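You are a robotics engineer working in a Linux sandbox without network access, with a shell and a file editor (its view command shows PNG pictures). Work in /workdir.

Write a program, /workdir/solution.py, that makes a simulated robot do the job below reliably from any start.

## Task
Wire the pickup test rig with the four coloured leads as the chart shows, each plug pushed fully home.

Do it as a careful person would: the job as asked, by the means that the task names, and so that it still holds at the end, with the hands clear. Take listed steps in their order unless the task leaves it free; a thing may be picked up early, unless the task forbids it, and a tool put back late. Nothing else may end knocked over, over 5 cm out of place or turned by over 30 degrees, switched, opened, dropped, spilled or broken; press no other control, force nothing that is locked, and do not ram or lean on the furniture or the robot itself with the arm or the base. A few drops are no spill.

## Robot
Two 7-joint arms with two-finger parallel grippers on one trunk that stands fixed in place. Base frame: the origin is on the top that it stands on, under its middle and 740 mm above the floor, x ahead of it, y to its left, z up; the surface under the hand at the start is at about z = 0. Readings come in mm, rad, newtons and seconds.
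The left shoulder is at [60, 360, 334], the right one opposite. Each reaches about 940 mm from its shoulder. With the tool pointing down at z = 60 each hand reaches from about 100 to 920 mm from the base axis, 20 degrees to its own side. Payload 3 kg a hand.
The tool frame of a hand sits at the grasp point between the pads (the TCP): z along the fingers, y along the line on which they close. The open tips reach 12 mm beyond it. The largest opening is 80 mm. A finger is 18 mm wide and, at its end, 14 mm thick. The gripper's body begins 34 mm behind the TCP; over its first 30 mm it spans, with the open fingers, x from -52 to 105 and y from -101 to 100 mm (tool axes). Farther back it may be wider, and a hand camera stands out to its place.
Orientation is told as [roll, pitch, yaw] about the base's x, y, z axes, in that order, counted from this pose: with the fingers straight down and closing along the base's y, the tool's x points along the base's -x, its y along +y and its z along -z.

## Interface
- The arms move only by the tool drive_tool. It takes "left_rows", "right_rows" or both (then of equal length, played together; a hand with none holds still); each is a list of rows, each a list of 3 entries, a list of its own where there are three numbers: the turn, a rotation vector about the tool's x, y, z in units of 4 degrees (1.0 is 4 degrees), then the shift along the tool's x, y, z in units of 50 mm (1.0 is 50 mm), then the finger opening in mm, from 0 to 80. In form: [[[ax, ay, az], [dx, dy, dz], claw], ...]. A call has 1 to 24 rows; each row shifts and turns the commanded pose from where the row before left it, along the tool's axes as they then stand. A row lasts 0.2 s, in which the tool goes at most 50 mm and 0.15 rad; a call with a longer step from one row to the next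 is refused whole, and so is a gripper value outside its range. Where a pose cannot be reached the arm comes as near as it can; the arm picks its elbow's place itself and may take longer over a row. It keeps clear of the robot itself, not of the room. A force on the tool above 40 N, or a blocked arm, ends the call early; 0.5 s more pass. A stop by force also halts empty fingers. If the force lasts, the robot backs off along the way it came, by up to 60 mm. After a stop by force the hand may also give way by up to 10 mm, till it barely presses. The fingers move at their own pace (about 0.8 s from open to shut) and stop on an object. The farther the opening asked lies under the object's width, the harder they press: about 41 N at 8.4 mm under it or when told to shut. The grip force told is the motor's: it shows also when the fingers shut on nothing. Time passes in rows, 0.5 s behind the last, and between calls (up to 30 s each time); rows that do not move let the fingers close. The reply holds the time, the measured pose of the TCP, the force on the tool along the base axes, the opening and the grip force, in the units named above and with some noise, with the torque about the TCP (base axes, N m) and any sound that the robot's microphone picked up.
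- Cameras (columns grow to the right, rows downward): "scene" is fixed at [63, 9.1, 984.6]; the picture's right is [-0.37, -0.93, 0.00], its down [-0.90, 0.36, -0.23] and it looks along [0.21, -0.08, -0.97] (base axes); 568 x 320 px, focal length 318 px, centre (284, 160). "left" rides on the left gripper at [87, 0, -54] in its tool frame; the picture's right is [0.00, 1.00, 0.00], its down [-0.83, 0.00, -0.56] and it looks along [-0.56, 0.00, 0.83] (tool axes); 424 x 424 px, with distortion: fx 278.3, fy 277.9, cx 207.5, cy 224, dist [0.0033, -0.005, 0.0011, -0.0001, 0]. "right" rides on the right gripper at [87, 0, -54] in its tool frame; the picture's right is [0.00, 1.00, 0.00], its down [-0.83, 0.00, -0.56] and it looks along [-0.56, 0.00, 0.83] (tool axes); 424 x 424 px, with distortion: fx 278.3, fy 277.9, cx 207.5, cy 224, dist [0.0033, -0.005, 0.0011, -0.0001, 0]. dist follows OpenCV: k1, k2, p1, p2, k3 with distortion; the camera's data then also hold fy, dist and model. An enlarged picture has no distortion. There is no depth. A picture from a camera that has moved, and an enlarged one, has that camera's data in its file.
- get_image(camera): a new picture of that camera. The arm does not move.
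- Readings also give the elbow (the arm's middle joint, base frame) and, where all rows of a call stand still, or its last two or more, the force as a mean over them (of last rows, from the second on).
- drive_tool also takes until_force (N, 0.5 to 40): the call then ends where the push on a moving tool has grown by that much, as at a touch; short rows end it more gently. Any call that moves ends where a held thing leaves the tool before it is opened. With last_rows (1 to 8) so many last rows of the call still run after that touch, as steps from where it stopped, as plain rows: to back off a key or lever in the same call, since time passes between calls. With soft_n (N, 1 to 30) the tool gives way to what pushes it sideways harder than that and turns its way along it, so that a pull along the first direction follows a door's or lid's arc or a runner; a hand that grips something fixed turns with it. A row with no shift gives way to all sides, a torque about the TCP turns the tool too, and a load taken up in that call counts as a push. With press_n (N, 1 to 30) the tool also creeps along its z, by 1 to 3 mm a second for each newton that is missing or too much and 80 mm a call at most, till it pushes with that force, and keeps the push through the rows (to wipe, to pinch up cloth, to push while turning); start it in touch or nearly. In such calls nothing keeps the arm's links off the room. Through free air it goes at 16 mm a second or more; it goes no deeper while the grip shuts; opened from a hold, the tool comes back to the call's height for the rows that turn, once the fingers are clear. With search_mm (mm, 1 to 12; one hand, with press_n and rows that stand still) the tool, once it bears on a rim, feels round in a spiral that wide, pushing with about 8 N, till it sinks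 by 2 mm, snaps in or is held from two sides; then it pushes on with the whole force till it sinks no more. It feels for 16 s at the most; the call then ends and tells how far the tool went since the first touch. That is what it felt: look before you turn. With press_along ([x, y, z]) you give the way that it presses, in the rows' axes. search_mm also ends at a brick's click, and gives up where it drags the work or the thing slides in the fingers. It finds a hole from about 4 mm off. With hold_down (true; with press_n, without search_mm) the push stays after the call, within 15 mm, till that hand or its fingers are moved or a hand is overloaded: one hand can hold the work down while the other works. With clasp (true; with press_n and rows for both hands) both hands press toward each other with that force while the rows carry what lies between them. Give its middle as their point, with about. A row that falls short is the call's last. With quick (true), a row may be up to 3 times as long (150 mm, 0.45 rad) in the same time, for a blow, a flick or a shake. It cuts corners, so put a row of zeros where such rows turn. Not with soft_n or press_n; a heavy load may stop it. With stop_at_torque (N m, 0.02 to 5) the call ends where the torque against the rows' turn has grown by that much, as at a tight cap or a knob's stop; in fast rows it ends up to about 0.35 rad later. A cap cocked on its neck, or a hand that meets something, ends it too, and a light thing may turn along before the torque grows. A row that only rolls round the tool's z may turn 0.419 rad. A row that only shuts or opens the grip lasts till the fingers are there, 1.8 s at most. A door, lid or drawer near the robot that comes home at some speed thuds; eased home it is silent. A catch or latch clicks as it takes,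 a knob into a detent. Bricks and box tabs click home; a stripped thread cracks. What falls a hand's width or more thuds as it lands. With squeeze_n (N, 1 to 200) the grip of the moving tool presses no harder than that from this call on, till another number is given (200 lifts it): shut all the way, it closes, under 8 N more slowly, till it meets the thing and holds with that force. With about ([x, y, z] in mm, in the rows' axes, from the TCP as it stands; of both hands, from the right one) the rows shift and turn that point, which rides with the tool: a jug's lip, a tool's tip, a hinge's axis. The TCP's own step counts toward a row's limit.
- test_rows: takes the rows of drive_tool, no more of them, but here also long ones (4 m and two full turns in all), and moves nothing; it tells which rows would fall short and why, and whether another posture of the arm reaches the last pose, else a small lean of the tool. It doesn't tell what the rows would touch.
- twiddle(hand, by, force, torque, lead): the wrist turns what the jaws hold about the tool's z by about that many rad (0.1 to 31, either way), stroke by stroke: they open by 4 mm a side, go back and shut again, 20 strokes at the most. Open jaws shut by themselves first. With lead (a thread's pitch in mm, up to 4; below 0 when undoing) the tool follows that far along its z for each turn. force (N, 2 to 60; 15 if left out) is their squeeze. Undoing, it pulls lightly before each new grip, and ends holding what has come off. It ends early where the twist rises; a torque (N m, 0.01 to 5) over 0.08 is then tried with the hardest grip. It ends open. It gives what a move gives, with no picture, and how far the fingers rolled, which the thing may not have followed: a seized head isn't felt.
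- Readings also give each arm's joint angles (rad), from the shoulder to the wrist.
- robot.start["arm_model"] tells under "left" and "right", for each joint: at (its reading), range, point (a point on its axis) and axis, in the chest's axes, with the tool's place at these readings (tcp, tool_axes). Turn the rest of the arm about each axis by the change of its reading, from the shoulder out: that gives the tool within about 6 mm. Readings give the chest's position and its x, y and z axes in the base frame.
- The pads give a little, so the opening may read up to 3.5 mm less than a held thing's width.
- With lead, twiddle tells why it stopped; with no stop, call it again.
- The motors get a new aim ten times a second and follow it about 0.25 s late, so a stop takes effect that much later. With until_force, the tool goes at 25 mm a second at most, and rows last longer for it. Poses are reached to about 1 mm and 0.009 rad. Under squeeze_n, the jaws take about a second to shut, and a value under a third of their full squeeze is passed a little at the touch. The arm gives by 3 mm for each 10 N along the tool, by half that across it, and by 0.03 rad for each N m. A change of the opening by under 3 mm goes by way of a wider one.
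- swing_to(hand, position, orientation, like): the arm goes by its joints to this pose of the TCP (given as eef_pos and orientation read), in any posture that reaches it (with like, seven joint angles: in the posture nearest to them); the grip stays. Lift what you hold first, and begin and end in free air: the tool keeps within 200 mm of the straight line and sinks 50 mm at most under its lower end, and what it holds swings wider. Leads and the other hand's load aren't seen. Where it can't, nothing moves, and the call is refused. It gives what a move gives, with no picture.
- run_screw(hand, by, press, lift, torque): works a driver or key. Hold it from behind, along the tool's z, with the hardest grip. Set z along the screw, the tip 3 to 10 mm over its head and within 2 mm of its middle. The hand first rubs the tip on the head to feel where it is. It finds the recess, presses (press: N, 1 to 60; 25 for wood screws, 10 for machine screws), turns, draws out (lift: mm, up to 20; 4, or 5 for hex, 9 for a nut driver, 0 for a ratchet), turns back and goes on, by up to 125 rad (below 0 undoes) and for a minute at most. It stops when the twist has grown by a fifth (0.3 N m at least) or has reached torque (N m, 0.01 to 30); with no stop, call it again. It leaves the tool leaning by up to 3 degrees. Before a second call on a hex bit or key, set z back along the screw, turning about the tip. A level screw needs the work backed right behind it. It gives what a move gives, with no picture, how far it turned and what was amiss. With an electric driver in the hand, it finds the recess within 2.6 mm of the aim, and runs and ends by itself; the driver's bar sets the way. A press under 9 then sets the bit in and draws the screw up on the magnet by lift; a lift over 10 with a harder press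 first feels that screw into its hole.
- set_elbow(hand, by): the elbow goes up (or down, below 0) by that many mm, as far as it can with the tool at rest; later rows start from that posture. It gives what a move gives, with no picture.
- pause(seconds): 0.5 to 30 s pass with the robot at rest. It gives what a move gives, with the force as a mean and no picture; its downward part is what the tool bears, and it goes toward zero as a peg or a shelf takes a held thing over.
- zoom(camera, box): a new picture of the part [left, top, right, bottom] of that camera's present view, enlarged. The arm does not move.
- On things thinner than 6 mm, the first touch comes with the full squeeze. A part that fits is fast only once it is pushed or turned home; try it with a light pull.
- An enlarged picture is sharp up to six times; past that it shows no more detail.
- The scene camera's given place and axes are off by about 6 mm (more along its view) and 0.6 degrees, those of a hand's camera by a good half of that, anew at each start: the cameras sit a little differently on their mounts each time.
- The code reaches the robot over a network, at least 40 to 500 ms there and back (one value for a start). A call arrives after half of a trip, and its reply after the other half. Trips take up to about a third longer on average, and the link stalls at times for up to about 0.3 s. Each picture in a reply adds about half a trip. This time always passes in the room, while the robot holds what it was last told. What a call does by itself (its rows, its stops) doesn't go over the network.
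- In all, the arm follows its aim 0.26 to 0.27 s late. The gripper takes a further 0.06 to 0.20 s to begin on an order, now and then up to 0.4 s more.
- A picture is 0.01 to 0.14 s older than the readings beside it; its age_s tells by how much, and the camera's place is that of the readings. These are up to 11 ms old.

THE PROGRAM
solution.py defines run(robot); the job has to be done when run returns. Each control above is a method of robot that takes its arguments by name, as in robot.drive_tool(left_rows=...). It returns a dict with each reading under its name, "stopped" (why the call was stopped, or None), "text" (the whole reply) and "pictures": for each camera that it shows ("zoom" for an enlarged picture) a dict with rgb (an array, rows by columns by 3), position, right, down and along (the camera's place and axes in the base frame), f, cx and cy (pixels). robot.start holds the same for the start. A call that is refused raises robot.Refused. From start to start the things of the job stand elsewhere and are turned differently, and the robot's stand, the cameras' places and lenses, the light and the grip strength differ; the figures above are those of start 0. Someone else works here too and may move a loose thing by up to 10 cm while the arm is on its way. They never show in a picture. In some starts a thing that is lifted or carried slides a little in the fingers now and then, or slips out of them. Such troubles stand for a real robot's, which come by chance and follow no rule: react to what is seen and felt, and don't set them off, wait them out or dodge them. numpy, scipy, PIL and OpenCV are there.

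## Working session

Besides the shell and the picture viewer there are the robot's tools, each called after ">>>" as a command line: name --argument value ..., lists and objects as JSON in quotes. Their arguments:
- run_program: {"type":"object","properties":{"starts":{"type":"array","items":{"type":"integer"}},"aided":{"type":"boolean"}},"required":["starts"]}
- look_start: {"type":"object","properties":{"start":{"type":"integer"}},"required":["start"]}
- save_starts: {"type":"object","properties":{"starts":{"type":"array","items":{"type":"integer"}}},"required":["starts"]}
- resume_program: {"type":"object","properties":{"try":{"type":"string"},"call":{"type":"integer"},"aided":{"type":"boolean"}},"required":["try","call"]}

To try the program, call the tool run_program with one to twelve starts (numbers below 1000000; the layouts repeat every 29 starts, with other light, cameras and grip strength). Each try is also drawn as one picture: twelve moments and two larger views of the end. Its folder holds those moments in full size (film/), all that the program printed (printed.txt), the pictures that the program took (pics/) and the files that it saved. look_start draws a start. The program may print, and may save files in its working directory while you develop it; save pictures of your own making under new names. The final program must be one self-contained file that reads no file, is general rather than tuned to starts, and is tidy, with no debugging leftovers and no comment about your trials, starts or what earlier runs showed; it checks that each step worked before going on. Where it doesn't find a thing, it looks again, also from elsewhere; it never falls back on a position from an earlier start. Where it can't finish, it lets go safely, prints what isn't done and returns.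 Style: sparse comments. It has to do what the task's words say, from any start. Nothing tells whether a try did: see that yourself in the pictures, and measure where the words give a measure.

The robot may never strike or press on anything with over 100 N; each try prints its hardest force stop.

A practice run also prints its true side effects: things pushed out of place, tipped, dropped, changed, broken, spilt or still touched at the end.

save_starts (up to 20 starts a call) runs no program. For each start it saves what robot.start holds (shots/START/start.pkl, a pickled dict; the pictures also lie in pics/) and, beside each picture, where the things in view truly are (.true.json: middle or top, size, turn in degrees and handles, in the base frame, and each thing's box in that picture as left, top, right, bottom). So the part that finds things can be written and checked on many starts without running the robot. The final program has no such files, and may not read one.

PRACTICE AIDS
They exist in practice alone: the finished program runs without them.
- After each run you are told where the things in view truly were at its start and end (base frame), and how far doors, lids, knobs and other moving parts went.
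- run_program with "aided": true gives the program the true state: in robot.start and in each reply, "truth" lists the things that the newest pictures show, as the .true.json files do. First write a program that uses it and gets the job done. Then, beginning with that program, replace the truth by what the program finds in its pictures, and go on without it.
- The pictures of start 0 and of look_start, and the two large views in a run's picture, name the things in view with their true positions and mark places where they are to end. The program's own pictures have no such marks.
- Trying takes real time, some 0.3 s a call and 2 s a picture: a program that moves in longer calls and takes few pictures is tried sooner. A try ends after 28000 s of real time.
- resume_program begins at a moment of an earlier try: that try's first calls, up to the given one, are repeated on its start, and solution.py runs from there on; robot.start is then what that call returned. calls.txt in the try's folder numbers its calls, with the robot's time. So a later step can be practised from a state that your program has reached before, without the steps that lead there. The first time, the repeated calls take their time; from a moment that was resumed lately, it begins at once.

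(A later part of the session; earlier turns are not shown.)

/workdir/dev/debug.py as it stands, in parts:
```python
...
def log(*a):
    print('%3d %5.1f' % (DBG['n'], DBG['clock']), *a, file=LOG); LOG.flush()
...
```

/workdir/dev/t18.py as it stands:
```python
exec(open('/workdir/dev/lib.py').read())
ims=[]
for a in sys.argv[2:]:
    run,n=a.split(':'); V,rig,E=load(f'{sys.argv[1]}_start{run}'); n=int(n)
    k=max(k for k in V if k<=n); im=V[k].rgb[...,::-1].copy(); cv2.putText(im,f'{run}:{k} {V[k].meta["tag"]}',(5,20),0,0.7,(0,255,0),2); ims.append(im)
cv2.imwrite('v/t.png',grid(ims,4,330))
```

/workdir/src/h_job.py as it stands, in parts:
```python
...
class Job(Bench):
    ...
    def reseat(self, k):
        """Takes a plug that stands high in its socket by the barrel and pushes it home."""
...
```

>>> run_program --starts '[4,5,6,9,11,12,14,15,18,19,20,22]' --aided true

```text
start 4: the program ran to its end; ended at 657 s after 372 calls; force stops 0; side effects: none; picture: runs/024_start4/film.png
truly, at the start (base frame, mm): red patch lead middle [244.0, 166.0, 3.0]; red jack plug middle [209.0, 34.0, 7.0], turned -180.0 degrees; red jack plug middle [249.0, 30.0, 7.0], turned -30.0 degrees; yellow patch lead middle [337.0, 142.0, 3.0]; yellow jack plug middle [310.0, 8.0, 7.0], turned -176.0 degrees; yellow jack plug middle [349.0, 6.0, 7.0], turned -170.0 degrees; blue patch lead middle [215.0, -288.0, 3.0]; blue jack plug middle [209.0, -151.0, 7.0], turned -15.0 degrees; blue jack plug middle [249.0, -155.0, 7.0], turned -21.0 degrees; white patch lead middle [298.0, -242.0, 3.0]; white jack plug middle [290.0, -106.0, 7.0], turned -13.0 degrees; white jack plug middle [329.0, -109.0, 7.0], turned -12.0 degrees; wiring chart middle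 [616.0, -89.0, 133.0], turned -86.0 degrees
truly, at the end (base frame, mm): red patch lead middle [358.0, 28.0, 89.0]; red jack plug middle [410.0, -109.0, 51.0], turned 12.0 degrees; red jack plug middle [410.0, 150.0, 51.0], turned 91.0 degrees; yellow patch lead middle [372.0, -27.0, 80.0]; yellow jack plug middle [410.0, 90.0, 51.0], turned 91.0 degrees; yellow jack plug middle [410.0, -151.0, 51.0], turned 152.0 degrees; blue patch lead middle [347.0, -48.0, 122.0]; blue jack plug middle [410.0, 30.0, 51.0], turned 154.0 degrees; blue jack plug middle [410.0, -67.0, 51.0], turned 91.0 degrees; white patch lead middle [360.0, -269.0, 74.0]; white jack plug middle [410.0, -290.0, 51.0], turned 150.0 degrees; white jack plug middle [410.0, -193.0, 51.0], turned 86.0 degrees
All plugs are home.
{'yellow': 1}

start 5: the program ran to its end; ended at 912 s after 498 calls; force stops 0; side effects: none; picture: runs/024_start5/film.png
truly, at the start (base frame, mm): red patch lead middle [127.0, 74.0, 3.0]; red jack plug middle [175.0, -54.0, 7.0], turned -144.0 degrees; red jack plug middle [210.0, -35.0, 7.0], turned 6.0 degrees; yellow patch lead middle [326.0, 162.0, 3.0]; yellow jack plug middle [320.0, 25.0, 7.0], turned -167.0 degrees; yellow jack plug middle [360.0, 29.0, 7.0], turned -161.0 degrees; blue patch lead middle [299.0, -324.0, 5.0]; blue jack plug middle [207.0, -224.0, 7.0], turned -159.0 degrees; blue jack plug middle [234.0, -204.0, 7.0], turned -158.0 degrees; white patch lead middle [276.0, -254.0, 4.0]; white jack plug middle [301.0, -118.0, 7.0], turned 162.0 degrees; white jack plug middle [340.0, -134.0, 7.0], turned 162.0 degrees; wiring chart middle [620.0, -62.0, 133.0], turned -87.0 degrees
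truly, at the end (base frame, mm): red patch lead middle [446.0, 2.0, 85.0]; red jack plug middle [410.0, 150.0, 51.0], turned -86.0 degrees; red jack plug middle [410.0, -109.0, 51.0], turned -98.0 degrees; yellow patch lead middle [371.0, -28.0, 98.0]; yellow jack plug middle [410.0, 90.0, 51.0], turned 88.0 degrees; yellow jack plug middle [410.0, -151.0, 51.0], turned 138.0 degrees; blue patch lead middle [385.0, -95.0, 122.0]; blue jack plug middle [410.0, -67.0, 51.0], turned 97.0 degrees; blue jack plug middle [410.0, 30.0, 51.0], turned -49.0 degrees; white patch lead middle [379.0, -211.0, 124.0]; white jack plug middle [410.0, -193.0, 51.0], turned 104.0 degrees; white jack plug middle [410.0, -290.0, 51.0], turned 65.0 degrees
All plugs are home.
{7: 1, 'yellow': 1, 4: 1, 'blue': 1}

start 6: the program ran to its end; ended at 965 s after 546 calls; force stops 0; side effects: none; picture: runs/024_start6/film.png
truly, at the start (base frame, mm): red patch lead middle [234.0, 66.0, 3.0]; red jack plug middle [205.0, -68.0, 7.0], turned -177.0 degrees; red jack plug middle [245.0, -71.0, 7.0], turned -27.0 degrees; yellow patch lead middle [320.0, 117.0, 3.0]; yellow jack plug middle [309.0, -19.0, 7.0], turned -169.0 degrees; yellow jack plug middle [349.0, -17.0, 7.0], turned -163.0 degrees; blue patch lead middle [238.0, -430.0, 3.0]; blue jack plug middle [229.0, -294.0, 7.0], turned -13.0 degrees; blue jack plug middle [269.0, -297.0, 7.0], turned -19.0 degrees; white patch lead middle [320.0, -344.0, 3.0]; white jack plug middle [304.0, -208.0, 7.0], turned -10.0 degrees; white jack plug middle [344.0, -209.0, 7.0], turned -10.0 degrees; wiring chart middle [621.0, -17.0, 133.0], turned -94.0 degrees
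truly, at the end (base frame, mm): red patch lead middle [366.0, -20.0, 75.0]; red jack plug middle [410.0, -159.0, 51.0], turned 18.0 degrees; red jack plug middle [410.0, 100.0, 51.0], turned 93.0 degrees; yellow patch lead middle [397.0, -77.0, 70.0]; yellow jack plug middle [410.0, 40.0, 51.0], turned 92.0 degrees; yellow jack plug middle [410.0, -201.0, 51.0], turned -62.0 degrees; blue patch lead middle [346.0, -99.0, 136.0]; blue jack plug middle [410.0, -20.0, 51.0], turned 97.0 degrees; blue jack plug middle [410.0, -117.0, 55.0], turned 94.0 degrees; white patch lead middle [344.0, -309.0, 102.0]; white jack plug middle [410.0, -340.0, 51.0], turned 90.0 degrees; white jack plug middle [410.0, -243.0, 51.0], turned 70.0 degrees
Not done: the blue plug in selector IN A.
{'yellow': 1, 3: 3}

start 9: the program ran to its end; ended at 668 s after 359 calls; force stops 0; side effects: none; picture: runs/024_start9/film.png
truly, at the start (base frame, mm): red patch lead middle [267.0, 152.0, 4.0]; red jack plug middle [214.0, 21.0, 7.0], turned -22.0 degrees; red jack plug middle [255.0, 20.0, 7.0], turned -17.0 degrees; yellow patch lead middle [320.0, 95.0, 8.0]; yellow jack plug middle [300.0, -37.0, 7.0], turned -6.0 degrees; yellow jack plug middle [339.0, -42.0, 7.0], turned 3.0 degrees; blue patch lead middle [248.0, -346.0, 3.0]; blue jack plug middle [201.0, -218.0, 7.0], turned 3.0 degrees; blue jack plug middle [240.0, -209.0, 7.0], turned -3.0 degrees; white patch lead middle [319.0, -310.0, 3.0]; white jack plug middle [285.0, -178.0, 7.0], turned -2.0 degrees; white jack plug middle [325.0, -173.0, 7.0], turned -2.0 degrees; wiring chart middle [626.0, -42.0, 133.0], turned -91.0 degrees
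truly, at the end (base frame, mm): red patch lead middle [379.0, 21.0, 64.0]; red jack plug middle [410.0, 150.0, 51.0], turned 167.0 degrees; red jack plug middle [410.0, -109.0, 51.0], turned 98.0 degrees; yellow patch lead middle [385.0, -16.0, 67.0]; yellow jack plug middle [410.0, 90.0, 51.0], turned 64.0 degrees; yellow jack plug middle [410.0, -151.0, 51.0], turned 36.0 degrees; blue patch lead middle [344.0, -55.0, 116.0]; blue jack plug middle [410.0, 30.0, 51.0], turned 117.0 degrees; blue jack plug middle [410.0, -67.0, 51.0], turned 88.0 degrees; white patch lead middle [344.0, -268.0, 114.0]; white jack plug middle [410.0, -193.0, 51.0], turned 168.0 degrees; white jack plug middle [410.0, -290.0, 51.0], turned 87.0 degrees
All plugs are home.
{}

start 11: the program ran to its end; ended at 847 s after 453 calls; force stops 0; side effects: none; picture: runs/024_start11/film.png
truly, at the start (base frame, mm): red patch lead middle [231.0, 106.0, 3.0]; red jack plug middle [198.0, -27.0, 7.0], turned -179.0 degrees; red jack plug middle [238.0, -31.0, 7.0], turned -29.0 degrees; yellow patch lead middle [342.0, 147.0, 3.0]; yellow jack plug middle [318.0, 12.0, 7.0], turned -175.0 degrees; yellow jack plug middle [358.0, 11.0, 7.0], turned -169.0 degrees; blue patch lead middle [278.0, -392.0, 3.0]; blue jack plug middle [225.0, -266.0, 7.0], turned 6.0 degrees; blue jack plug middle [264.0, -256.0, 7.0], turned -13.0 degrees; white patch lead middle [303.0, -277.0, 3.0]; white jack plug middle [303.0, -141.0, 7.0], turned -36.0 degrees; white jack plug middle [337.0, -162.0, 7.0], turned -41.0 degrees; wiring chart middle [615.0, -126.0, 133.0], turned -89.0 degrees
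truly, at the end (base frame, mm): red patch lead middle [359.0, 32.0, 85.0]; red jack plug middle [410.0, -109.0, 51.0], turned 0.0 degrees; red jack plug middle [410.0, 150.0, 51.0], turned 91.0 degrees; yellow patch lead middle [375.0, -28.0, 80.0]; yellow jack plug middle [410.0, 90.0, 51.0], turned 90.0 degrees; yellow jack plug middle [410.0, -151.0, 51.0], turned 154.0 degrees; blue patch lead middle [348.0, -61.0, 103.0]; blue jack plug middle [410.0, 30.0, 51.0], turned 119.0 degrees; blue jack plug middle [410.0, -67.0, 51.0], turned 90.0 degrees; white patch lead middle [393.0, -293.0, 87.0]; white jack plug middle [410.0, -193.0, 51.0], turned 83.0 degrees; white jack plug middle [410.0, -290.0, 51.0], turned 86.0 degrees
All plugs are home.
{'white': 1, 'yellow': 2}

start 12: the program ran to its end; ended at 1132 s after 578 calls; force stops 0; side effects: none; picture: runs/024_start12/film.png
truly, at the start (base frame, mm): red patch lead middle [225.0, 109.0, 3.0]; red jack plug middle [178.0, -20.0, 7.0], turned 175.0 degrees; red jack plug middle [217.0, -28.0, 7.0], turned -35.0 degrees; yellow patch lead middle [353.0, 129.0, 3.0]; yellow jack plug middle [329.0, -3.0, 7.0], turned 175.0 degrees; yellow jack plug middle [369.0, -9.0, 7.0], turned -179.0 degrees; blue patch lead middle [227.0, -295.0, 3.0]; blue jack plug middle [214.0, -159.0, 7.0], turned -11.0 degrees; blue jack plug middle [254.0, -161.0, 7.0], turned -17.0 degrees; white patch lead middle [351.0, -358.0, 3.0]; white jack plug middle [308.0, -228.0, 7.0], turned 2.0 degrees; white jack plug middle [348.0, -221.0, 7.0], turned 2.0 degrees; wiring chart middle [628.0, -66.0, 133.0], turned -91.0 degrees; pickup cover middle [385.0, 355.0, 17.0], turned -90.0 degrees
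truly, at the end (base frame, mm): red patch lead middle [360.0, 28.0, 84.0]; red jack plug middle [410.0, -109.0, 51.0], turned 17.0 degrees; red jack plug middle [410.0, 150.0, 51.0], turned 92.0 degrees; yellow patch lead middle [373.0, -23.0, 75.0]; yellow jack plug middle [410.0, 90.0, 51.0], turned 89.0 degrees; yellow jack plug middle [410.0, -151.0, 51.0], turned 117.0 degrees; blue patch lead middle [343.0, -46.0, 118.0]; blue jack plug middle [410.0, 30.0, 51.0], turned 133.0 degrees; blue jack plug middle [410.0, -67.0, 51.0], turned 90.0 degrees; white patch lead middle [351.0, -256.0, 143.0]; white jack plug middle [410.0, -290.0, 51.0], turned 86.0 degrees; white jack plug middle [410.0, -193.0, 51.0], turned 47.0 degrees
All plugs are home.
{'white': 1, 7: 3, 'yellow': 1}

start 14: the program ran to its end; ended at 688 s after 396 calls; force stops 0; side effects: none; picture: runs/024_start14/film.png
truly, at the start (base frame, mm): red patch lead middle [301.0, 77.0, 8.0]; red jack plug middle [208.0, -21.0, 7.0], turned 147.0 degrees; red jack plug middle [241.0, -43.0, 7.0], turned 155.0 degrees; yellow patch lead middle [264.0, 147.0, 3.0]; yellow jack plug middle [304.0, 16.0, 7.0], turned -150.0 degrees; yellow jack plug middle [340.0, 33.0, 7.0], turned -139.0 degrees; blue patch lead middle [227.0, -350.0, 3.0]; blue jack plug middle [194.0, -217.0, 7.0], turned -3.0 degrees; blue jack plug middle [234.0, -213.0, 7.0], turned -9.0 degrees; white patch lead middle [353.0, -304.0, 3.0]; white jack plug middle [313.0, -179.0, 7.0], turned 17.0 degrees; white jack plug middle [351.0, -165.0, 7.0], turned 14.0 degrees; wiring chart middle [618.0, -74.0, 133.0], turned -91.0 degrees
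truly, at the end (base frame, mm): red patch lead middle [382.0, 22.0, 97.0]; red jack plug middle [410.0, -109.0, 51.0], turned -30.0 degrees; red jack plug middle [410.0, 150.0, 51.0], turned -86.0 degrees; yellow patch lead middle [369.0, -28.0, 88.0]; yellow jack plug middle [410.0, 90.0, 51.0], turned 96.0 degrees; yellow jack plug middle [410.0, -151.0, 51.0], turned 143.0 degrees; blue patch lead middle [343.0, -51.0, 121.0]; blue jack plug middle [410.0, 30.0, 51.0], turned 116.0 degrees; blue jack plug middle [410.0, -67.0, 51.0], turned 91.0 degrees; white patch lead middle [343.0, -263.0, 102.0]; white jack plug middle [410.0, -290.0, 51.0], turned 85.0 degrees; white jack plug middle [410.0, -193.0, 51.0], turned 75.0 degrees
All plugs are home.
{'white': 1}

start 15: the program ran to its end; ended at 742 s after 440 calls; force stops 0; side effects: none; picture: runs/024_start15/film.png
truly, at the start (base frame, mm): red patch lead middle [208.0, 114.0, 3.0]; red jack plug middle [175.0, -18.0, 7.0], turned -179.0 degrees; red jack plug middle [215.0, -22.0, 7.0], turned -29.0 degrees; yellow patch lead middle [363.0, 186.0, 3.0]; yellow jack plug middle [322.0, 63.0, 7.0], turned 161.0 degrees; yellow jack plug middle [359.0, 47.0, 7.0], turned -49.0 degrees; blue patch lead middle [210.0, -279.0, 3.0]; blue jack plug middle [176.0, -148.0, 7.0], turned -5.0 degrees; blue jack plug middle [211.0, -141.0, 7.0], turned -105.0 degrees; white patch lead middle [293.0, -315.0, 6.0]; white jack plug middle [328.0, -182.0, 7.0], turned -12.0 degrees; white jack plug middle [358.0, -202.0, 8.0], turned -18.0 degrees; wiring chart middle [602.0, -122.0, 133.0], turned -92.0 degrees
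truly, at the end (base frame, mm): red patch lead middle [364.0, 31.0, 109.0]; red jack plug middle [410.0, -109.0, 51.0], turned 7.0 degrees; red jack plug middle [410.0, 150.0, 51.0], turned 85.0 degrees; yellow patch lead middle [355.0, -36.0, 88.0]; yellow jack plug middle [410.0, 90.0, 52.0], turned 88.0 degrees; yellow jack plug middle [410.0, -151.0, 51.0], turned 66.0 degrees; blue patch lead middle [380.0, -82.0, 103.0]; blue jack plug middle [410.0, -67.0, 51.0], turned 87.0 degrees; blue jack plug middle [410.0, 30.0, 51.0], turned -24.0 degrees; white patch lead middle [369.0, -181.0, 121.0]; white jack plug middle [410.0, -290.0, 51.0], turned -94.0 degrees; white jack plug middle [410.0, -193.0, 51.0], turned -27.0 degrees
All plugs are home.
{'white': 1, 'yellow': 1}

start 18: the program ran to its end; ended at 661 s after 353 calls; force stops 0; side effects: none; picture: runs/024_start18/film.png
truly, at the start (base frame, mm): red patch lead middle [166.0, 100.0, 3.0]; red jack plug middle [164.0, -37.0, 7.0], turned -166.0 degrees; red jack plug middle [203.0, -32.0, 7.0], turned -16.0 degrees; yellow patch lead middle [348.0, 168.0, 3.0]; yellow jack plug middle [306.0, 37.0, 7.0], turned 177.0 degrees; yellow jack plug middle [346.0, 31.0, 7.0], turned -176.0 degrees; blue patch lead middle [219.0, -284.0, 3.0]; blue jack plug middle [176.0, -154.0, 7.0], turned 1.0 degrees; blue jack plug middle [215.0, -147.0, 7.0], turned -5.0 degrees; white patch lead middle [299.0, -237.0, 3.0]; white jack plug middle [283.0, -101.0, 7.0], turned -10.0 degrees; white jack plug middle [323.0, -102.0, 7.0], turned -9.0 degrees; wiring chart middle [623.0, -69.0, 133.0], turned -92.0 degrees
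truly, at the end (base frame, mm): red patch lead middle [358.0, 31.0, 89.0]; red jack plug middle [410.0, -109.0, 51.0], turned 11.0 degrees; red jack plug middle [410.0, 150.0, 51.0], turned 91.0 degrees; yellow patch lead middle [373.0, -27.0, 80.0]; yellow jack plug middle [410.0, 90.0, 51.0], turned 88.0 degrees; yellow jack plug middle [410.0, -151.0, 51.0], turned 146.0 degrees; blue patch lead middle [344.0, -48.0, 114.0]; blue jack plug middle [410.0, 30.0, 51.0], turned 143.0 degrees; blue jack plug middle [410.0, -67.0, 51.0], turned 89.0 degrees; white patch lead middle [360.0, -269.0, 73.0]; white jack plug middle [410.0, -290.0, 51.0], turned 156.0 degrees; white jack plug middle [410.0, -193.0, 51.0], turned 88.0 degrees
All plugs are home.
{}

start 19: the program ran to its end; ended at 825 s after 455 calls; force stops 0; side effects: none; picture: runs/024_start19/film.png
truly, at the start (base frame, mm): red patch lead middle [271.0, 135.0, 4.0]; red jack plug middle [189.0, 22.0, 7.0], turned -33.0 degrees; red jack plug middle [226.0, 9.0, 7.0], turned -28.0 degrees; yellow patch lead middle [334.0, 98.0, 5.0]; yellow jack plug middle [317.0, -37.0, 7.0], turned 0.0 degrees; yellow jack plug middle [358.0, -37.0, 7.0], turned 2.0 degrees; blue patch lead middle [202.0, -270.0, 3.0]; blue jack plug middle [197.0, -133.0, 7.0], turned -15.0 degrees; blue jack plug middle [237.0, -137.0, 7.0], turned -21.0 degrees; white patch lead middle [335.0, -343.0, 3.0]; white jack plug middle [291.0, -213.0, 7.0], turned 3.0 degrees; white jack plug middle [330.0, -206.0, 7.0], turned 3.0 degrees; wiring chart middle [621.0, -123.0, 133.0], turned -88.0 degrees
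truly, at the end (base frame, mm): red patch lead middle [389.0, -7.0, 84.0]; red jack plug middle [410.0, -109.0, 51.0], turned 166.0 degrees; red jack plug middle [410.0, 150.0, 51.0], turned 75.0 degrees; yellow patch lead middle [383.0, -13.0, 81.0]; yellow jack plug middle [410.0, 90.0, 51.0], turned 82.0 degrees; yellow jack plug middle [410.0, -151.0, 51.0], turned 62.0 degrees; blue patch lead middle [342.0, -42.0, 112.0]; blue jack plug middle [410.0, 30.0, 51.0], turned 148.0 degrees; blue jack plug middle [410.0, -67.0, 51.0], turned 85.0 degrees; white patch lead middle [345.0, -271.0, 117.0]; white jack plug middle [410.0, -193.0, 51.0], turned 153.0 degrees; white jack plug middle [410.0, -290.0, 51.0], turned 87.0 degrees
All plugs are home.
{'yellow': 1, 4: 1}

start 20: the program ran to its end; ended at 693 s after 356 calls; force stops 0; side effects: none; picture: runs/024_start20/film.png
truly, at the start (base frame, mm): red patch lead middle [242.0, 126.0, 3.0]; red jack plug middle [175.0, 8.0, 7.0], turned 166.0 degrees; red jack plug middle [212.0, -7.0, 7.0], turned -44.0 degrees; yellow patch lead middle [337.0, 85.0, 3.0]; yellow jack plug middle [284.0, -40.0, 7.0], turned 168.0 degrees; yellow jack plug middle [322.0, -52.0, 7.0], turned 172.0 degrees; blue patch lead middle [268.0, -351.0, 3.0]; blue jack plug middle [215.0, -224.0, 7.0], turned 5.0 degrees; blue jack plug middle [254.0, -214.0, 7.0], turned -1.0 degrees; white patch lead middle [330.0, -291.0, 3.0]; white jack plug middle [297.0, -158.0, 7.0], turned -3.0 degrees; white jack plug middle [337.0, -154.0, 7.0], turned -2.0 degrees; wiring chart middle [617.0, -116.0, 133.0], turned -92.0 degrees; pickup cover middle [385.0, 355.0, 17.0], turned -90.0 degrees
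truly, at the end (base frame, mm): red patch lead middle [365.0, 28.0, 78.0]; red jack plug middle [410.0, -109.0, 51.0], turned -1.0 degrees; red jack plug middle [410.0, 150.0, 51.0], turned 81.0 degrees; yellow patch lead middle [369.0, -17.0, 67.0]; yellow jack plug middle [410.0, -151.0, 51.0], turned -3.0 degrees; yellow jack plug middle [410.0, 90.0, 51.0], turned 94.0 degrees; blue patch lead middle [414.0, -43.0, 165.0]; blue jack plug middle [410.0, -67.0, 51.0], turned 91.0 degrees; blue jack plug middle [410.0, 30.0, 51.0], turned -59.0 degrees; white patch lead middle [345.0, -271.0, 113.0]; white jack plug middle [410.0, -193.0, 51.0], turned 173.0 degrees; white jack plug middle [410.0, -290.0, 51.0], turned 86.0 degrees
All plugs are home.
{}

start 22: the program ran to its end; ended at 712 s after 396 calls; force stops 0; side effects: none; picture: runs/024_start22/film.png
truly, at the start (base frame, mm): red patch lead middle [193.0, 119.0, 3.0]; red jack plug middle [190.0, -18.0, 7.0], turned -166.0 degrees; red jack plug middle [230.0, -13.0, 7.0], turned -15.0 degrees; yellow patch lead middle [282.0, 124.0, 3.0]; yellow jack plug middle [276.0, -13.0, 7.0], turned -168.0 degrees; yellow jack plug middle [315.0, -9.0, 7.0], turned -161.0 degrees; blue patch lead middle [210.0, -286.0, 3.0]; blue jack plug middle [190.0, -149.0, 7.0], turned -9.0 degrees; blue jack plug middle [231.0, -152.0, 7.0], turned 179.0 degrees; white patch lead middle [274.0, -314.0, 4.0]; white jack plug middle [316.0, -186.0, 7.0], turned -27.0 degrees; white jack plug middle [354.0, -199.0, 7.0], turned -26.0 degrees; wiring chart middle [607.0, -138.0, 133.0], turned -91.0 degrees
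truly, at the end (base frame, mm): red patch lead middle [364.0, 30.0, 80.0]; red jack plug middle [410.0, -109.0, 51.0], turned 1.0 degrees; red jack plug middle [410.0, 150.0, 51.0], turned 91.0 degrees; yellow patch lead middle [370.0, -17.0, 65.0]; yellow jack plug middle [410.0, -151.0, 51.0], turned 1.0 degrees; yellow jack plug middle [410.0, 90.0, 51.0], turned 87.0 degrees; blue patch lead middle [344.0, -50.0, 113.0]; blue jack plug middle [410.0, 30.0, 51.0], turned 143.0 degrees; blue jack plug middle [410.0, -67.0, 51.0], turned 89.0 degrees; white patch lead middle [348.0, -256.0, 137.0]; white jack plug middle [410.0, -290.0, 51.0], turned 82.0 degrees; white jack plug middle [410.0, -193.0, 51.0], turned 44.0 degrees
All plugs are home.
{'white': 1}
```

```bash
cd /workdir && cat > dev/sl.sh <<'EOF'
#!/bin/bash
# run from to
awk -v a=$2 -v b=$3 '$1>=a && $1<=b' /workdir/runs/$1/log.txt | sed "s/ q \[[^]]*\]//; s/swing err \[[^]]*\]/sw/; s/the force on the tool changed by as much as was asked//; s/{.until_force.: \([0-9]*\)}/u\1/; s/(.* hand): //; s/array//g; s/  */ /g" | grep -v ' look [lr]\|> inspect\|> step' | cut -c1-${4:-170}
EOF
chmod +x dev/sl.sh; for s in 5 6 12 19; do echo == $s; grep -n '> reseat' runs/024_start$s/log.txt | cut -d: -f2; done; grep -A3 '> push_home' runs/024_start*/log.txt | grep press_n | grep -v 'heard: snap' | sed 's/ q \[[^]]*\]//' | cut -c10-170
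```

```text
== 5
120 228.8 > reseat [7]
351 635.1 > reseat [4]
== 6
420 740.2 > reseat [3]
448 789.8 > reseat [3]
476 839.6 > reseat [3]
== 12
153 290.9 > reseat [7]
182 350.3 > reseat [7]
211 408.4 > reseat [7]
== 19
424 766.2 > reseat [4]
start12/log.txt-159 305.1      . l 14 {'press_n': 18, 'soft_n': 1} [ 410.1 -289.6   74.1] F [-1.7 -1.6 17.4] g 13.0
start12/log.txt-188 363.5      . r 14 {'press_n': 18, 'soft_n': 1} [ 410.2 -289.8   73.8] F [ 0.2 -1.8 16.7] g 13.4
start12/log.txt-217 422.3      . l 14 {'press_n': 18, 'soft_n': 1} [ 409.7 -289.9   73.6] F [ 1.  -0.8 17.8] g 12.9
start12/log.txt-553 1080.1      . r 14 {'press_n': 18, 'soft_n': 1} [411.   30.3  70.8] F [-0.6  0.4 18.6] g 13.3
start14/log.txt-339 595.8      . r 14 {'press_n': 18, 'soft_n': 1} [409.3 -66.3  70.6] F [ 1.3 -1.1 16.8] g 13.1
start19/log.txt-430 780.3      . l 14 {'press_n': 18, 'soft_n': 1} [ 409.8 -109.1   72.8] F [ 0.2 -0.5 17.5] g 13.0
start20/log.txt-302 597.2      . r 14 {'press_n': 18, 'soft_n': 1} [410.7 -66.5  70.8] F [-0.1 -0.5 17.4] g 13.0
start5/log.txt- 99 191.4      . r 14 {'press_n': 18, 'soft_n': 1} [ 409.5 -290.7   69.9] F [-1.1  0.9 17.7] g 13.3
start5/log.txt-126 242.6      . l 14 {'press_n': 18, 'soft_n': 1} [ 409.1 -290.    72.5] F [-0.3  1.2 17.8] g 12.9
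start5/log.txt-357 653.9      . l 14 {'press_n': 18, 'soft_n': 1} [ 410.9 -109.8   73.3] F [-0.6 -1.1 17.2] g 14.5
start5/log.txt-487 896.0      . r 14 {'press_n': 18, 'soft_n': 1} [411.2  29.7  71.4] F [-0.8  0.1 18.4] g 13.0
start6/log.txt-142 254.8      . l 14 {'press_n': 18, 'soft_n': 1} [409.9  40.4  70.6] F [-1.   0.  19.7] g 13.2
start6/log.txt-218 397.7      . r 14 {'press_n': 18, 'soft_n': 1} [ 412.3 -204.1   78.7] F [ 1.   0.8 20. ] g 13.3
start6/log.txt-398 704.0      . r 14 {'press_n': 18, 'soft_n': 1} [ 411.3 -116.5   74.2] F [-0.1 -0.5 17.7] g 13.1
start6/log.txt-426 753.9      . l 14 {'press_n': 18, 'soft_n': 1} [ 410.1 -117.1   71.7] F [-1.7  0.8 18.4] g 13.3
start6/log.txt-454 803.5      . r 14 {'press_n': 18, 'soft_n': 1} [ 410.8 -117.1   72.5] F [-1.6 -0.2 17.9] g 13.5
start6/log.txt-482 853.5      . l 14 {'press_n': 18, 'soft_n': 1} [ 409.3 -117.1   72.3] F [ 0.4  0.3 16.2] g 13.4
start9/log.txt-348 651.8      . r 14 {'press_n': 18, 'soft_n': 1} [410.6  30.   71.2] F [ 0.2 -1.2 19.1] g 13.1
```

```bash
cd /workdir && dev/sl.sh 024_start6 385 447 | grep -v 'height [wyr]'; echo; dev/sl.sh 024_start6 216 222;  echo; dev/sl.sh 024_start12 550 560
```

```text
385 675.5 . r 1 [ 381. -234.6 263.9] F [-0.4 0.4 0.3] g 37.6
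386 676.4 . r 0 sw [ 352.4 -228.9 253.4] F [-0.3 1. 0.3] g 37.6
387 678.6 . r 8 u8 [ 315.9 -221.6 239.9] F [ 0.5 -0.1 -0.1] g 37.6
388 679.8 . r 1 [ 316. -221.7 240. ] F [ 0. -0.4 0.7] g 13.2
389 681.0 . l 1 [ 280.1 -200.1 234.9] F [ 0. 0.5 -0.2] g 36.6
390 682.3 . r 4 [ 389.8 -236.9 265.9] F [ 0.3 -0.4 0.6] g 13.2
391 687.0 . l 0 sw [420.1 330.1 499.4] F [ 0.4 -0.8 -0.4] g 36.6
392 688.1 . l 1 [420.2 330. 499.4] F [ 1.2 -0.4 0.8] g 80.2
392 688.1 < hand_over <blue [-6.4 0. 16.6] [-0.392 -0. 0.92 ] 0.92>
392 688.1 > insert [right <blue [-6.4 0. 16.6] [-0.392 -0. 0.92 ] 0.92> 3]
393 691.6 . r 0 sw [ 410.1 -116.7 212.2] F [-0.3 -0.3 0.3] g 13.2
394 692.6 . r 0 sw [ 410.4 -117.3 136.9] F [ 0.1 -0.6 -0.5] g 13.2
395 693.5 . r 0 sw [ 410.4 -116.4 102.9] F [0.2 1.3 0.3] g 13.2
396 694.7 . r 5 u5 [ 410.1 -116.2 98.9] F [0.9 0.6 1.4] g 13.2 stopped in row 3 
397 700.6 . r 10 {'press_n': 16, 'search_mm': 7} [ 411.1 -116.3 75. ] F [-1.4 0.1 3.3] g 13.1 the right tool went since the first touch: [0.7, 0.1, -14.1] stopped in row 
397 700.6 > push_home [right <blue [-6.4 0. 16.6] [-0.392 -0. 0.92 ] 0.92> 3 False]
398 704.0 . r 14 {'press_n': 18, 'soft_n': 1} [ 411.3 -116.5 74.2] F [-0.1 -0.5 17.7] g 13.1
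399 705.8 . r 1 [ 411.2 -116.6 74.5] F [ 0.8 0.1 -0.8] g 20.0
400 706.6 . r 0 sw [ 411.2 -116.7 78.5] F [ 0.7 0.5 -0.6] g 20.0
401 707.6 . r 1 [ 411.2 -116.6 78.4] F [-0.2 0.2 0.6] g 13.0
402 711.0 . r 14 {'press_n': 18, 'soft_n': 1} [ 411.1 -117.1 76. ] F [ 0.3 1.9 15. ] g 13.0
403 713.1 . r 1 [ 411.7 -117. 77.8] F [-0.1 -0.1 0.1] g 19.9
404 713.9 . r 0 sw [ 410.2 -117.2 78.8] F [ 0.3 -0.7 -0.5] g 19.9
405 714.9 . r 1 [ 410.2 -117.1 78.8] F [ 0.2 0.5 -0.1] g 13.1
406 718.3 . r 14 {'press_n': 18, 'soft_n': 1} [ 410.6 -117.3 77.7] F [ 0. 1.2 17.5] g 13.4
407 720.3 . r 1 [ 410.5 -117.4 78.7] F [ 0.7 0. -0.6] g 20.2
408 721.2 . r 0 sw [ 423.6 -117.9 111.3] F [-0.8 0.6 0.2] g 20.2
409 725.7 . r 9 u5 [ 398.8 -117.8 205.4] F [-0.6 -0.4 -0.8] g 20.2
410 729.5 . r 0 sw [ 419.8 -329.7 500. ] F [-0.7 0.8 -0.4] g 20.2
411 730.9 . r 1 [ 420.1 -329.9 499.8] F [ 0.7 -0.7 -0.3] g 80.0
415 730.9 height blue -117 3.2 [56.0]
415 730.9 > look_at_socket [3]
416 735.8 . r 0 sw [ 339. -113.8 256.5] F [ 0.2 0. -0.6] g 80.0
417 735.8 height blue -117 4.0 [56.0]
418 740.2 . r 0 sw [ 420.4 -330.1 499.4] F [ 1. 0.2 -0.5] g 80.0
418 740.2 < look_at_socket 4.0
420 740.2 seated [0, 1, 3, 4, 5, 6, 7] {3: np.float64(3.971889571603052)}
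420 740.2 > reseat [3]
421 744.9 . l 0 sw [ 423.3 -116.6 215.7] F [-0.3 0. 0.6] g 80.2
422 746.3 . l 1 [ 423.5 -116.5 215.9] F [-0.4 0.6 -0.8] g 24.6
423 747.3 . l 0 sw [ 424. -117. 106.8] F [-0.2 -0.4 -0.1] g 24.6
424 749.3 . l 7 u8 [ 409.9 -116.2 74.3] F [ 0.2 0.9 -0.7] g 24.6
425 750.5 . l 1 [ 409.9 -116.3 74.4] F [-0.5 -2.5 1.2] g 13.4
425 750.5 > push_home [left <blue [-7. 0. 16.6] [-0.391 0. 0.921] 0.00> 3]
426 753.9 . l 14 {'press_n': 18, 'soft_n': 1} [ 410.1 -117.1 71.7] F [-1.7 0.8 18.4] g 13.3
427 755.9 . l 1 [ 410.1 -117. 72.5] F [0.9 0. 0.2] g 20.5
428 756.7 . l 0 sw [ 409.9 -116.6 78.9] F [ 0. 0.3 -0.2] g 20.5
429 757.7 . l 1 [ 410. -116.8 79.1] F [-0.4 -0.2 0.6] g 13.1
430 761.1 . l 14 {'press_n': 18, 'soft_n': 1} [ 410.4 -116.9 78.1] F [ 0.3 -0.8 17.6] g 13.1
431 762.9 . l 1 [ 410.5 -116.9 78.6] F [ 0. -0.1 -0.1] g 20.1
432 763.7 . l 0 sw [ 409.9 -116.6 78.6] F [ 0. 0. -0.5] g 20.1
433 764.7 . l 1 [ 409.9 -116.6 78.6] F [ 0.1 0. -0.1] g 13.6
434 768.1 . l 14 {'press_n': 18, 'soft_n': 1} [ 410.2 -116.8 77.4] F [-0.5 -0.1 16.6] g 13.6
435 769.5 . l 1 [ 410.3 -116.7 77.1] F [-0.8 -0.1 -0.8] g 20.0
436 770.3 . l 0 sw [ 423.8 -116.6 110.1] F [-0.9 -1. -0.6] g 20.0
437 774.9 . l 9 u5 [ 397.8 -116.4 205.2] F [0.4 0.3 0.3] g 20.0
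438 779.1 . l 0 sw [420.3 329.9 499.5] F [-0.7 -0.2 -0.1] g 20.0
439 780.5 . l 1 [420.4 329.9 499.4] F [ 0. -1.2 -0.2] g 79.9
443 780.5 height blue -117 2.4 [55.0]
443 780.5 > look_at_socket [3]
444 785.4 . r 0 sw [ 338.8 -113.7 257.1] F [-0.5 0.2 0.6] g 80.0
445 785.4 height blue -117 2.5 [55.0]
446 789.8 . r 0 sw [ 419.6 -330. 500.4] F [ 0.8 -0.2 0.2] g 80.0
446 789.8 < look_at_socket 2.5

216 389.0 . r 5 u5 [ 409.4 -201.1 93.4] F [ 0.3 -1.8 3.2] g 13.4 stopped in row 5 
217 394.3 . r 10 {'press_n': 16, 'search_mm': 7} [ 411.8 -204.5 79.9] F [1.3 1.4 4.1] g 13.3 the right tool went since the first touch: [1.9, -3.3, -10.6] stopped in row 
217 394.3 > push_home [right <yellow [-7.8 0. 16.1] [-0.394 -0. 0.919] 0.73> 5 False]
218 397.7 . r 14 {'press_n': 18, 'soft_n': 1} [ 412.3 -204.1 78.7] F [ 1. 0.8 20. ] g 13.3
219 400.3 . r 1 [ 412.7 -203.9 80.1] F [-0.5 -0.8 0.5] g 20.3
220 401.1 . r 0 sw [ 408.8 -201. 79.8] F [ 0.5 -0.6 0.4] g 20.3
221 402.5 . r 1 [ 408.9 -201.9 80.4] F [ 0.1 -3.1 1. ] g 13.2
222 405.8 . r 14 {'press_n': 18, 'soft_n': 1} [ 409. -203.4 75.8] F [-0.9 2.4 18.9] g 13.2

550 1070.1 . r 0 sw [409.4 30.2 103.9] F [ 0.7 1.2 -0.5] g 13.3
551 1071.4 . r 5 u5 [409.3 30.5 99.1] F [ 1.8 -1.2 -0.1] g 13.3 stopped in row 3 
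552 1076.6 . r 10 {'press_n': 16, 'search_mm': 7} [410.8 30.4 70.8] F [ 0.1 -0.5 -0.3] g 13.3 the right tool went since the first touch: [0.5, 0.3, -17.9] heard: snap sto
552 1076.6 > push_home [right <blue [-7.1 0. 17.1] [-0.391 0. 0.92 ] 0.91> 2 True]
553 1080.1 . r 14 {'press_n': 18, 'soft_n': 1} [411. 30.3 70.8] F [-0.6 0.4 18.6] g 13.3
554 1081.7 . r 1 [410.9 30.2 70.7] F [0. 0.5 0.4] g 20.4
555 1082.7 . r 0 sw [424.9 30.8 102.8] F [-0.7 -0.5 0.6] g 20.4
556 1087.6 . r 9 u5 [399.1 30.4 205.1] F [-0.5 0. -0.7] g 20.4
557 1091.8 . r 0 sw [ 420.2 -329.9 500.2] F [-1.4 0.1 -0.6] g 20.4
558 1093.3 . r 1 [ 420.3 -329.8 500. ] F [-0.1 -0.1 -0.4] g 79.8
560 1093.3 height red 150 -3.3 [51.0]
560 1093.3 height yellow 90 -3.2 [51.0]
560 1093.3 height blue 30 -3.0 [51.0]
```

```bash
cd /workdir && grep -h ' height ' runs/02[34]*/log.txt | awk '{print $NF, $6}' | python3 -c "
import sys,collections,numpy as np
d=collections.defaultdict(list)
for l in sys.stdin:
    a,b=l.split(); d[a].append(np.nan if b=='None' else float(b))
for k,v in d.items():
    v=np.array(v); print(k,len(v),'none',np.isnan(v).sum(),np.nanpercentile(v,[0,5,50,95,99,100]).round(1) if (~np.isnan(v)).any() else '')
"; for s in 5 12 19; do echo == $s;  grep -B12 -m1 '> reseat' runs/024_start$s/log.txt | grep height; done; dev/sl.sh 024_start5 340 351 | grep height
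```

```text
[51.0] 918 none 3 [-6.8 -3.3 -1.5  1.2  2.7  4.5]
[52.0] 10 none 0 [-3.2 -2.8 -1.6 -0.2 -0.1 -0.1]
[] 7 none 7 
[53.0] 7 none 0 [0.  0.  1.2 2.  2.  2. ]
[55.0] 8 none 0 [1.5 1.6 2.4 3.  3.  3. ]
[56.0] 4 none 0 [2.5 2.6 3.3 3.9 4.  4. ]
== 5
115 220.1    height white -193 -2.3 [51.0]
117 220.1    height white -290 2.0 [55.0]
119 224.9    height white -290 3.0 [55.0]
== 12
150 282.6    height white -290 1.3 [51.0]
152 287.0    height white -290 3.5 [51.0]
== 19
420 760.7    height red -109 1.2 [53.0]
422 766.2    height yellow -151 0.2 [51.0]
422 766.2    height white -193 0.7 [51.0]
424 766.2    height white -290 0.5 [51.0]
342 623.3 height red 150 -1.6 [51.0]
342 623.3 height yellow 90 -0.2 [51.0]
344 623.3 height red -109 2.0 [53.0]
347 629.6 height red -109 1.5 [53.0]
349 635.1 height yellow -151 -0.5 [51.0]
349 635.1 height white -193 -3.0 [51.0]
351 635.1 height white -290 -3.2 [51.0]
```

```bash
cd /workdir && python3 dev/t18.py 024 6:417 6:445 6:414 6:415 12:152 5:119 5:347 19:422; dev/sl.sh 024_start5 96 103; dev/sl.sh 024_start5 124 131;  dev/sl.sh 024_start5 326 337; dev/sl.sh 024_start5 355 362; dev/sl.sh 024_start19 408 416;  dev/sl.sh 024_start19 428 434
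```

```text
 96 184.8 . r 0 sw [ 409.1 -290.1 136.5] F [-0.2 -0.4 -0.4] g 13.4
 97 185.9 . r 0 sw [ 408.7 -290.1 102.1] F [ 0.3 -0.3 0.3] g 13.4
 98 187.9 . r 5 u5 [ 409.6 -290.1 84.4] F [-0.5 0.6 -0.4] g 13.4 stopped in row 5 
 98 187.9 > push_home [right <white [-7.2 0. 16.1] [-0.39 -0. 0.921] 0.87> 7 False]
 99 191.4 . r 14 {'press_n': 18, 'soft_n': 1} [ 409.5 -290.7 69.9] F [-1.1 0.9 17.7] g 13.3
100 192.9 . r 1 [ 409.6 -290.5 70.4] F [0.1 0. 0.8] g 20.0
101 193.8 . r 0 sw [ 408.6 -290.1 78.3] F [ 1.7 1. -1. ] g 20.0
102 194.8 . r 1 [ 408.7 -290.4 78.8] F [-1.1 -0.1 1.4] g 13.1
103 198.3 . r 14 {'press_n': 18, 'soft_n': 1} [ 409. -290.4 77.3] F [-2.5 1. 17.8] g 13.1
124 238.1 . l 7 u8 [ 409. -289.7 73.5] F [0.2 0.3 1.2] g 23.8
125 239.2 . l 1 [ 409. -289.7 73.6] F [-0.5 0.3 0.2] g 12.9
125 239.2 > push_home [left <white [-7. 0. 16.6] [-0.391 0. 0.921] 0.00> 7]
126 242.6 . l 14 {'press_n': 18, 'soft_n': 1} [ 409.1 -290. 72.5] F [-0.3 1.2 17.8] g 12.9
127 244.7 . l 1 [ 409. -290.1 73.9] F [ 0.3 -0.8 -0.4] g 20.0
128 245.6 . l 0 sw [ 409. -290. 78.8] F [-0.1 0.3 -0.2] g 20.0
129 246.7 . l 1 [ 409. -289.9 78.7] F [-0.3 -0.6 0.2] g 12.8
130 250.2 . l 14 {'press_n': 18, 'soft_n': 1} [ 409.3 -290. 76.3] F [ 0.3 -0.1 18.3] g 12.8
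131 252.1 . l 1 [ 409.3 -289.9 76.9] F [0.4 0. 0. ] g 20.1
326 593.8 . r 0 sw [ 410.1 -109. 103.6] F [0.2 1.8 0.1] g 13.2
327 595.5 . r 5 u5 [ 409.2 -109.1 89.5] F [ 0.2 0. -3.2] g 13.2 stopped in row 5 
327 595.5 > push_home [right <red [-6.5 0. 17.3] [-0.39 0. 0.921] 0.98> 4 False]
328 599.0 . r 14 {'press_n': 18, 'soft_n': 1} [ 410.4 -108.8 72.9] F [ 1.3 1.5 10.7] g 13.2 heard: snap
329 600.5 . r 1 [ 410.6 -108.5 73.3] F [0.5 0.9 1.6] g 19.4
330 601.5 . r 0 sw [ 424.1 -108.4 105.1] F [ 0. -0.7 0.8] g 19.8
331 603.1 . r 9 u5 [ 420.5 -107.3 118. ] F [-0.3 0.6 -1. ] g 19.8 stopped in row 2 
332 604.4 . r 8 u5 [ 418.9 -107.9 122.9] F [ 0.9 -0.3 -2.4] g 20.0 stopped in row 2 
333 605.5 . r 7 u5 [ 419.4 -108.2 123.9] F [ 1. 0.3 -2.7] g 20.0 stopped in row 1 
334 606.7 . r 7 u5 [ 419.4 -107.3 125.5] F [ 1.3 1.9 -4.4] g 20.0 stopped in row 1 
335 608.4 . r 3 u5 [ 420.3 -108.8 101.2] F [-0.3 0.5 -0.5] g 19.9
336 609.6 . r 1 [ 420.2 -107.9 101.2] F [-0.1 2.4 -0.7] g 49.5
337 613.1 . r 7 u5 [462.2 -50.8 99.7] F [-0.5 -0.8 -0.3] g 50.3
355 644.8 . l 7 u8 [ 409.9 -108.1 74.2] F [-0.2 -1.8 0.2] g 23.9
356 650.4 . l 1 [ 410.5 -109.3 75.1] F [ 2.4 -2.3 1.8] g 14.4
356 650.4 > push_home [left <red [-7. 0. 16.6] [-0.391 0. 0.921] 0.00> 4]
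357 653.9 . l 14 {'press_n': 18, 'soft_n': 1} [ 410.9 -109.8 73.3] F [-0.6 -1.1 17.2] g 14.5
358 655.9 . l 1 [ 410.8 -109.7 73.6] F [ 0.2 -0.2 0.1] g 20.3
359 656.8 . l 0 sw [ 409.9 -109. 78.7] F [-0.1 -1.5 -0.8] g 20.3
360 662.4 . l 1 [ 409.7 -109.8 79.1] F [ 1. -2.8 -0.6] g 13.6
361 666.0 . l 14 {'press_n': 18, 'soft_n': 1} [ 410.1 -110.1 78.9] F [-1.8 0.4 18.3] g 13.6
362 667.5 . l 1 [ 410.2 -110. 79. ] F [-0.4 0. -0.5] g 20.1
408 741.7 . r 14 {'press_n': 18, 'soft_n': 1} [411.6 29.9 70.5] F [-1.4 0.2 17. ] g 13.1 heard: snap
409 743.2 . r 1 [411.5 30. 70.5] F [-0.9 -0.4 0.7] g 19.9
410 744.1 . r 0 sw [425.8 29.5 102.4] F [-0.3 -0.1 0.1] g 19.9
411 749.0 . r 9 u5 [400.3 30.4 204.6] F [-0.1 1.1 -0.6] g 19.9
412 753.1 . r 0 sw [ 420. -329.6 500.1] F [ 0.5 0.3 -1.2] g 19.9
413 754.4 . r 1 [ 420.1 -329.6 500. ] F [ 0. -0.1 0.2] g 79.8
415 754.4 height red 150 0.7 [51.0]
415 754.4 height yellow 90 0.1 [51.0]
415 754.4 height blue 30 0.5 [51.0]
428 775.6 . l 7 u8 [ 409.9 -109.5 74. ] F [-0.5 0.5 0.8] g 23.4
429 776.8 . l 1 [ 409.5 -109.4 74.5] F [0.5 0.1 1. ] g 13.0
429 776.8 > push_home [left <red [-7. 0. 16.6] [-0.391 0. 0.921] 0.00> 4]
430 780.3 . l 14 {'press_n': 18, 'soft_n': 1} [ 409.8 -109.1 72.8] F [ 0.2 -0.5 17.5] g 13.0
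431 782.0 . l 1 [ 409.7 -109.1 72.8] F [0.8 0.5 0.4] g 19.9
432 782.8 . l 0 sw [ 409.4 -108.9 78.9] F [ 0. 0.8 -0.9] g 19.9
433 783.9 . l 1 [ 409.3 -108.9 78.7] F [ 0.3 0.8 -0.8] g 12.4
434 787.3 . l 14 {'press_n': 18, 'soft_n': 1} [ 409.4 -108.9 78.7] F [ 0.9 -0.5 17.6] g 12.4
```

View /workdir/v/t.png

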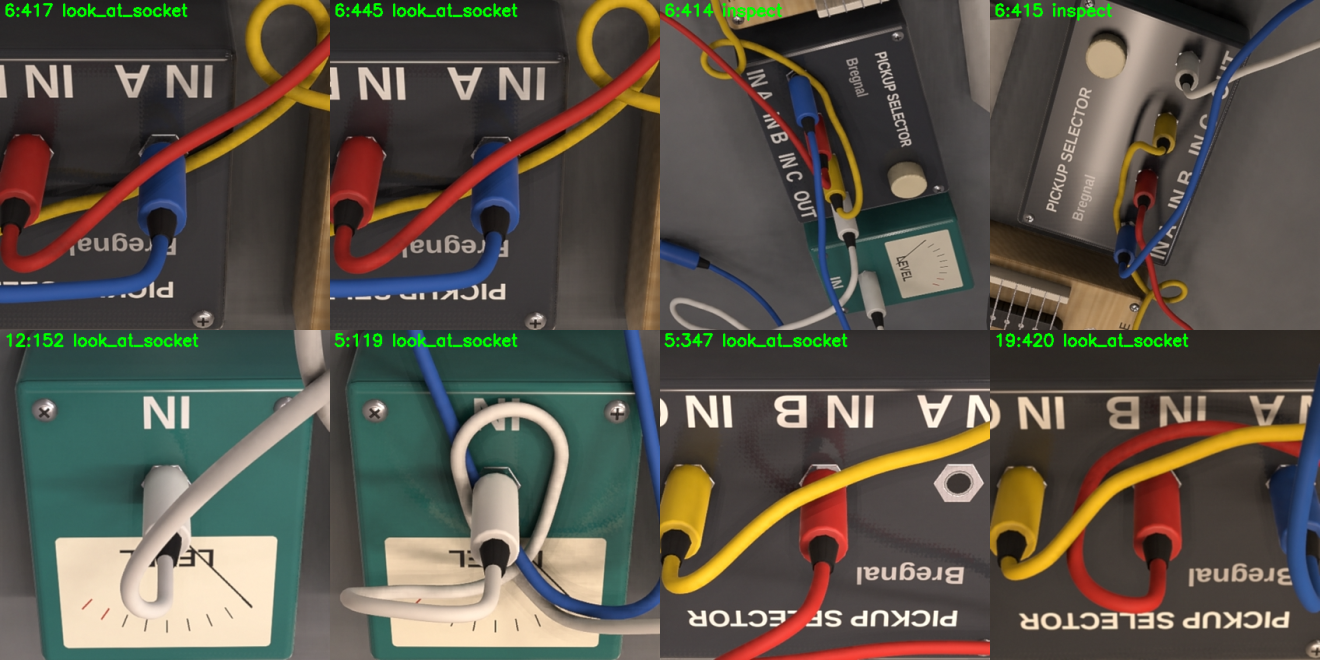

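```bash
cd /workdir
ls dev | tr '\n' ' '; sed -n '405,422p' runs/024_start6/calls.txt | cut -c1-150; grep -l "resume\|pickle.loads\|b64" dev/*.py
```

```text
base.py cal.pkl debug.py e1.py e2.py e3.py e4.py e5.py e6.py e7.py ed.py ev.py grid.py k1.py k2.py kin.py lib.py m1.py m2.py m3.py m4.py m5.py sl.sh t1.py t10.py t11.py t12.py t13.py t14.py t15.py t16.py t17.py t18.py t19.py t2.py t20.py t21.py t22.py t23.py t24.py t25.py t26.py t3.py t4.py t5.py t6.py t7.py t8.py t9.py vt.py 405 714.9 s drive_tool
406 718.3 s drive_tool
407 720.3 s drive_tool
408 721.2 s swing_to
409 725.7 s drive_tool
410 729.5 s swing_to
411 730.9 s drive_tool
412 731.0 s zoom
413 731.1 s zoom
414 731.3 s zoom
415 731.4 s zoom
416 735.8 s swing_to
417 735.8 s zoom
418 740.2 s swing_to
419 740.4 s zoom
420 740.5 s zoom
421 744.9 s swing_to
422 746.3 s drive_tool
```

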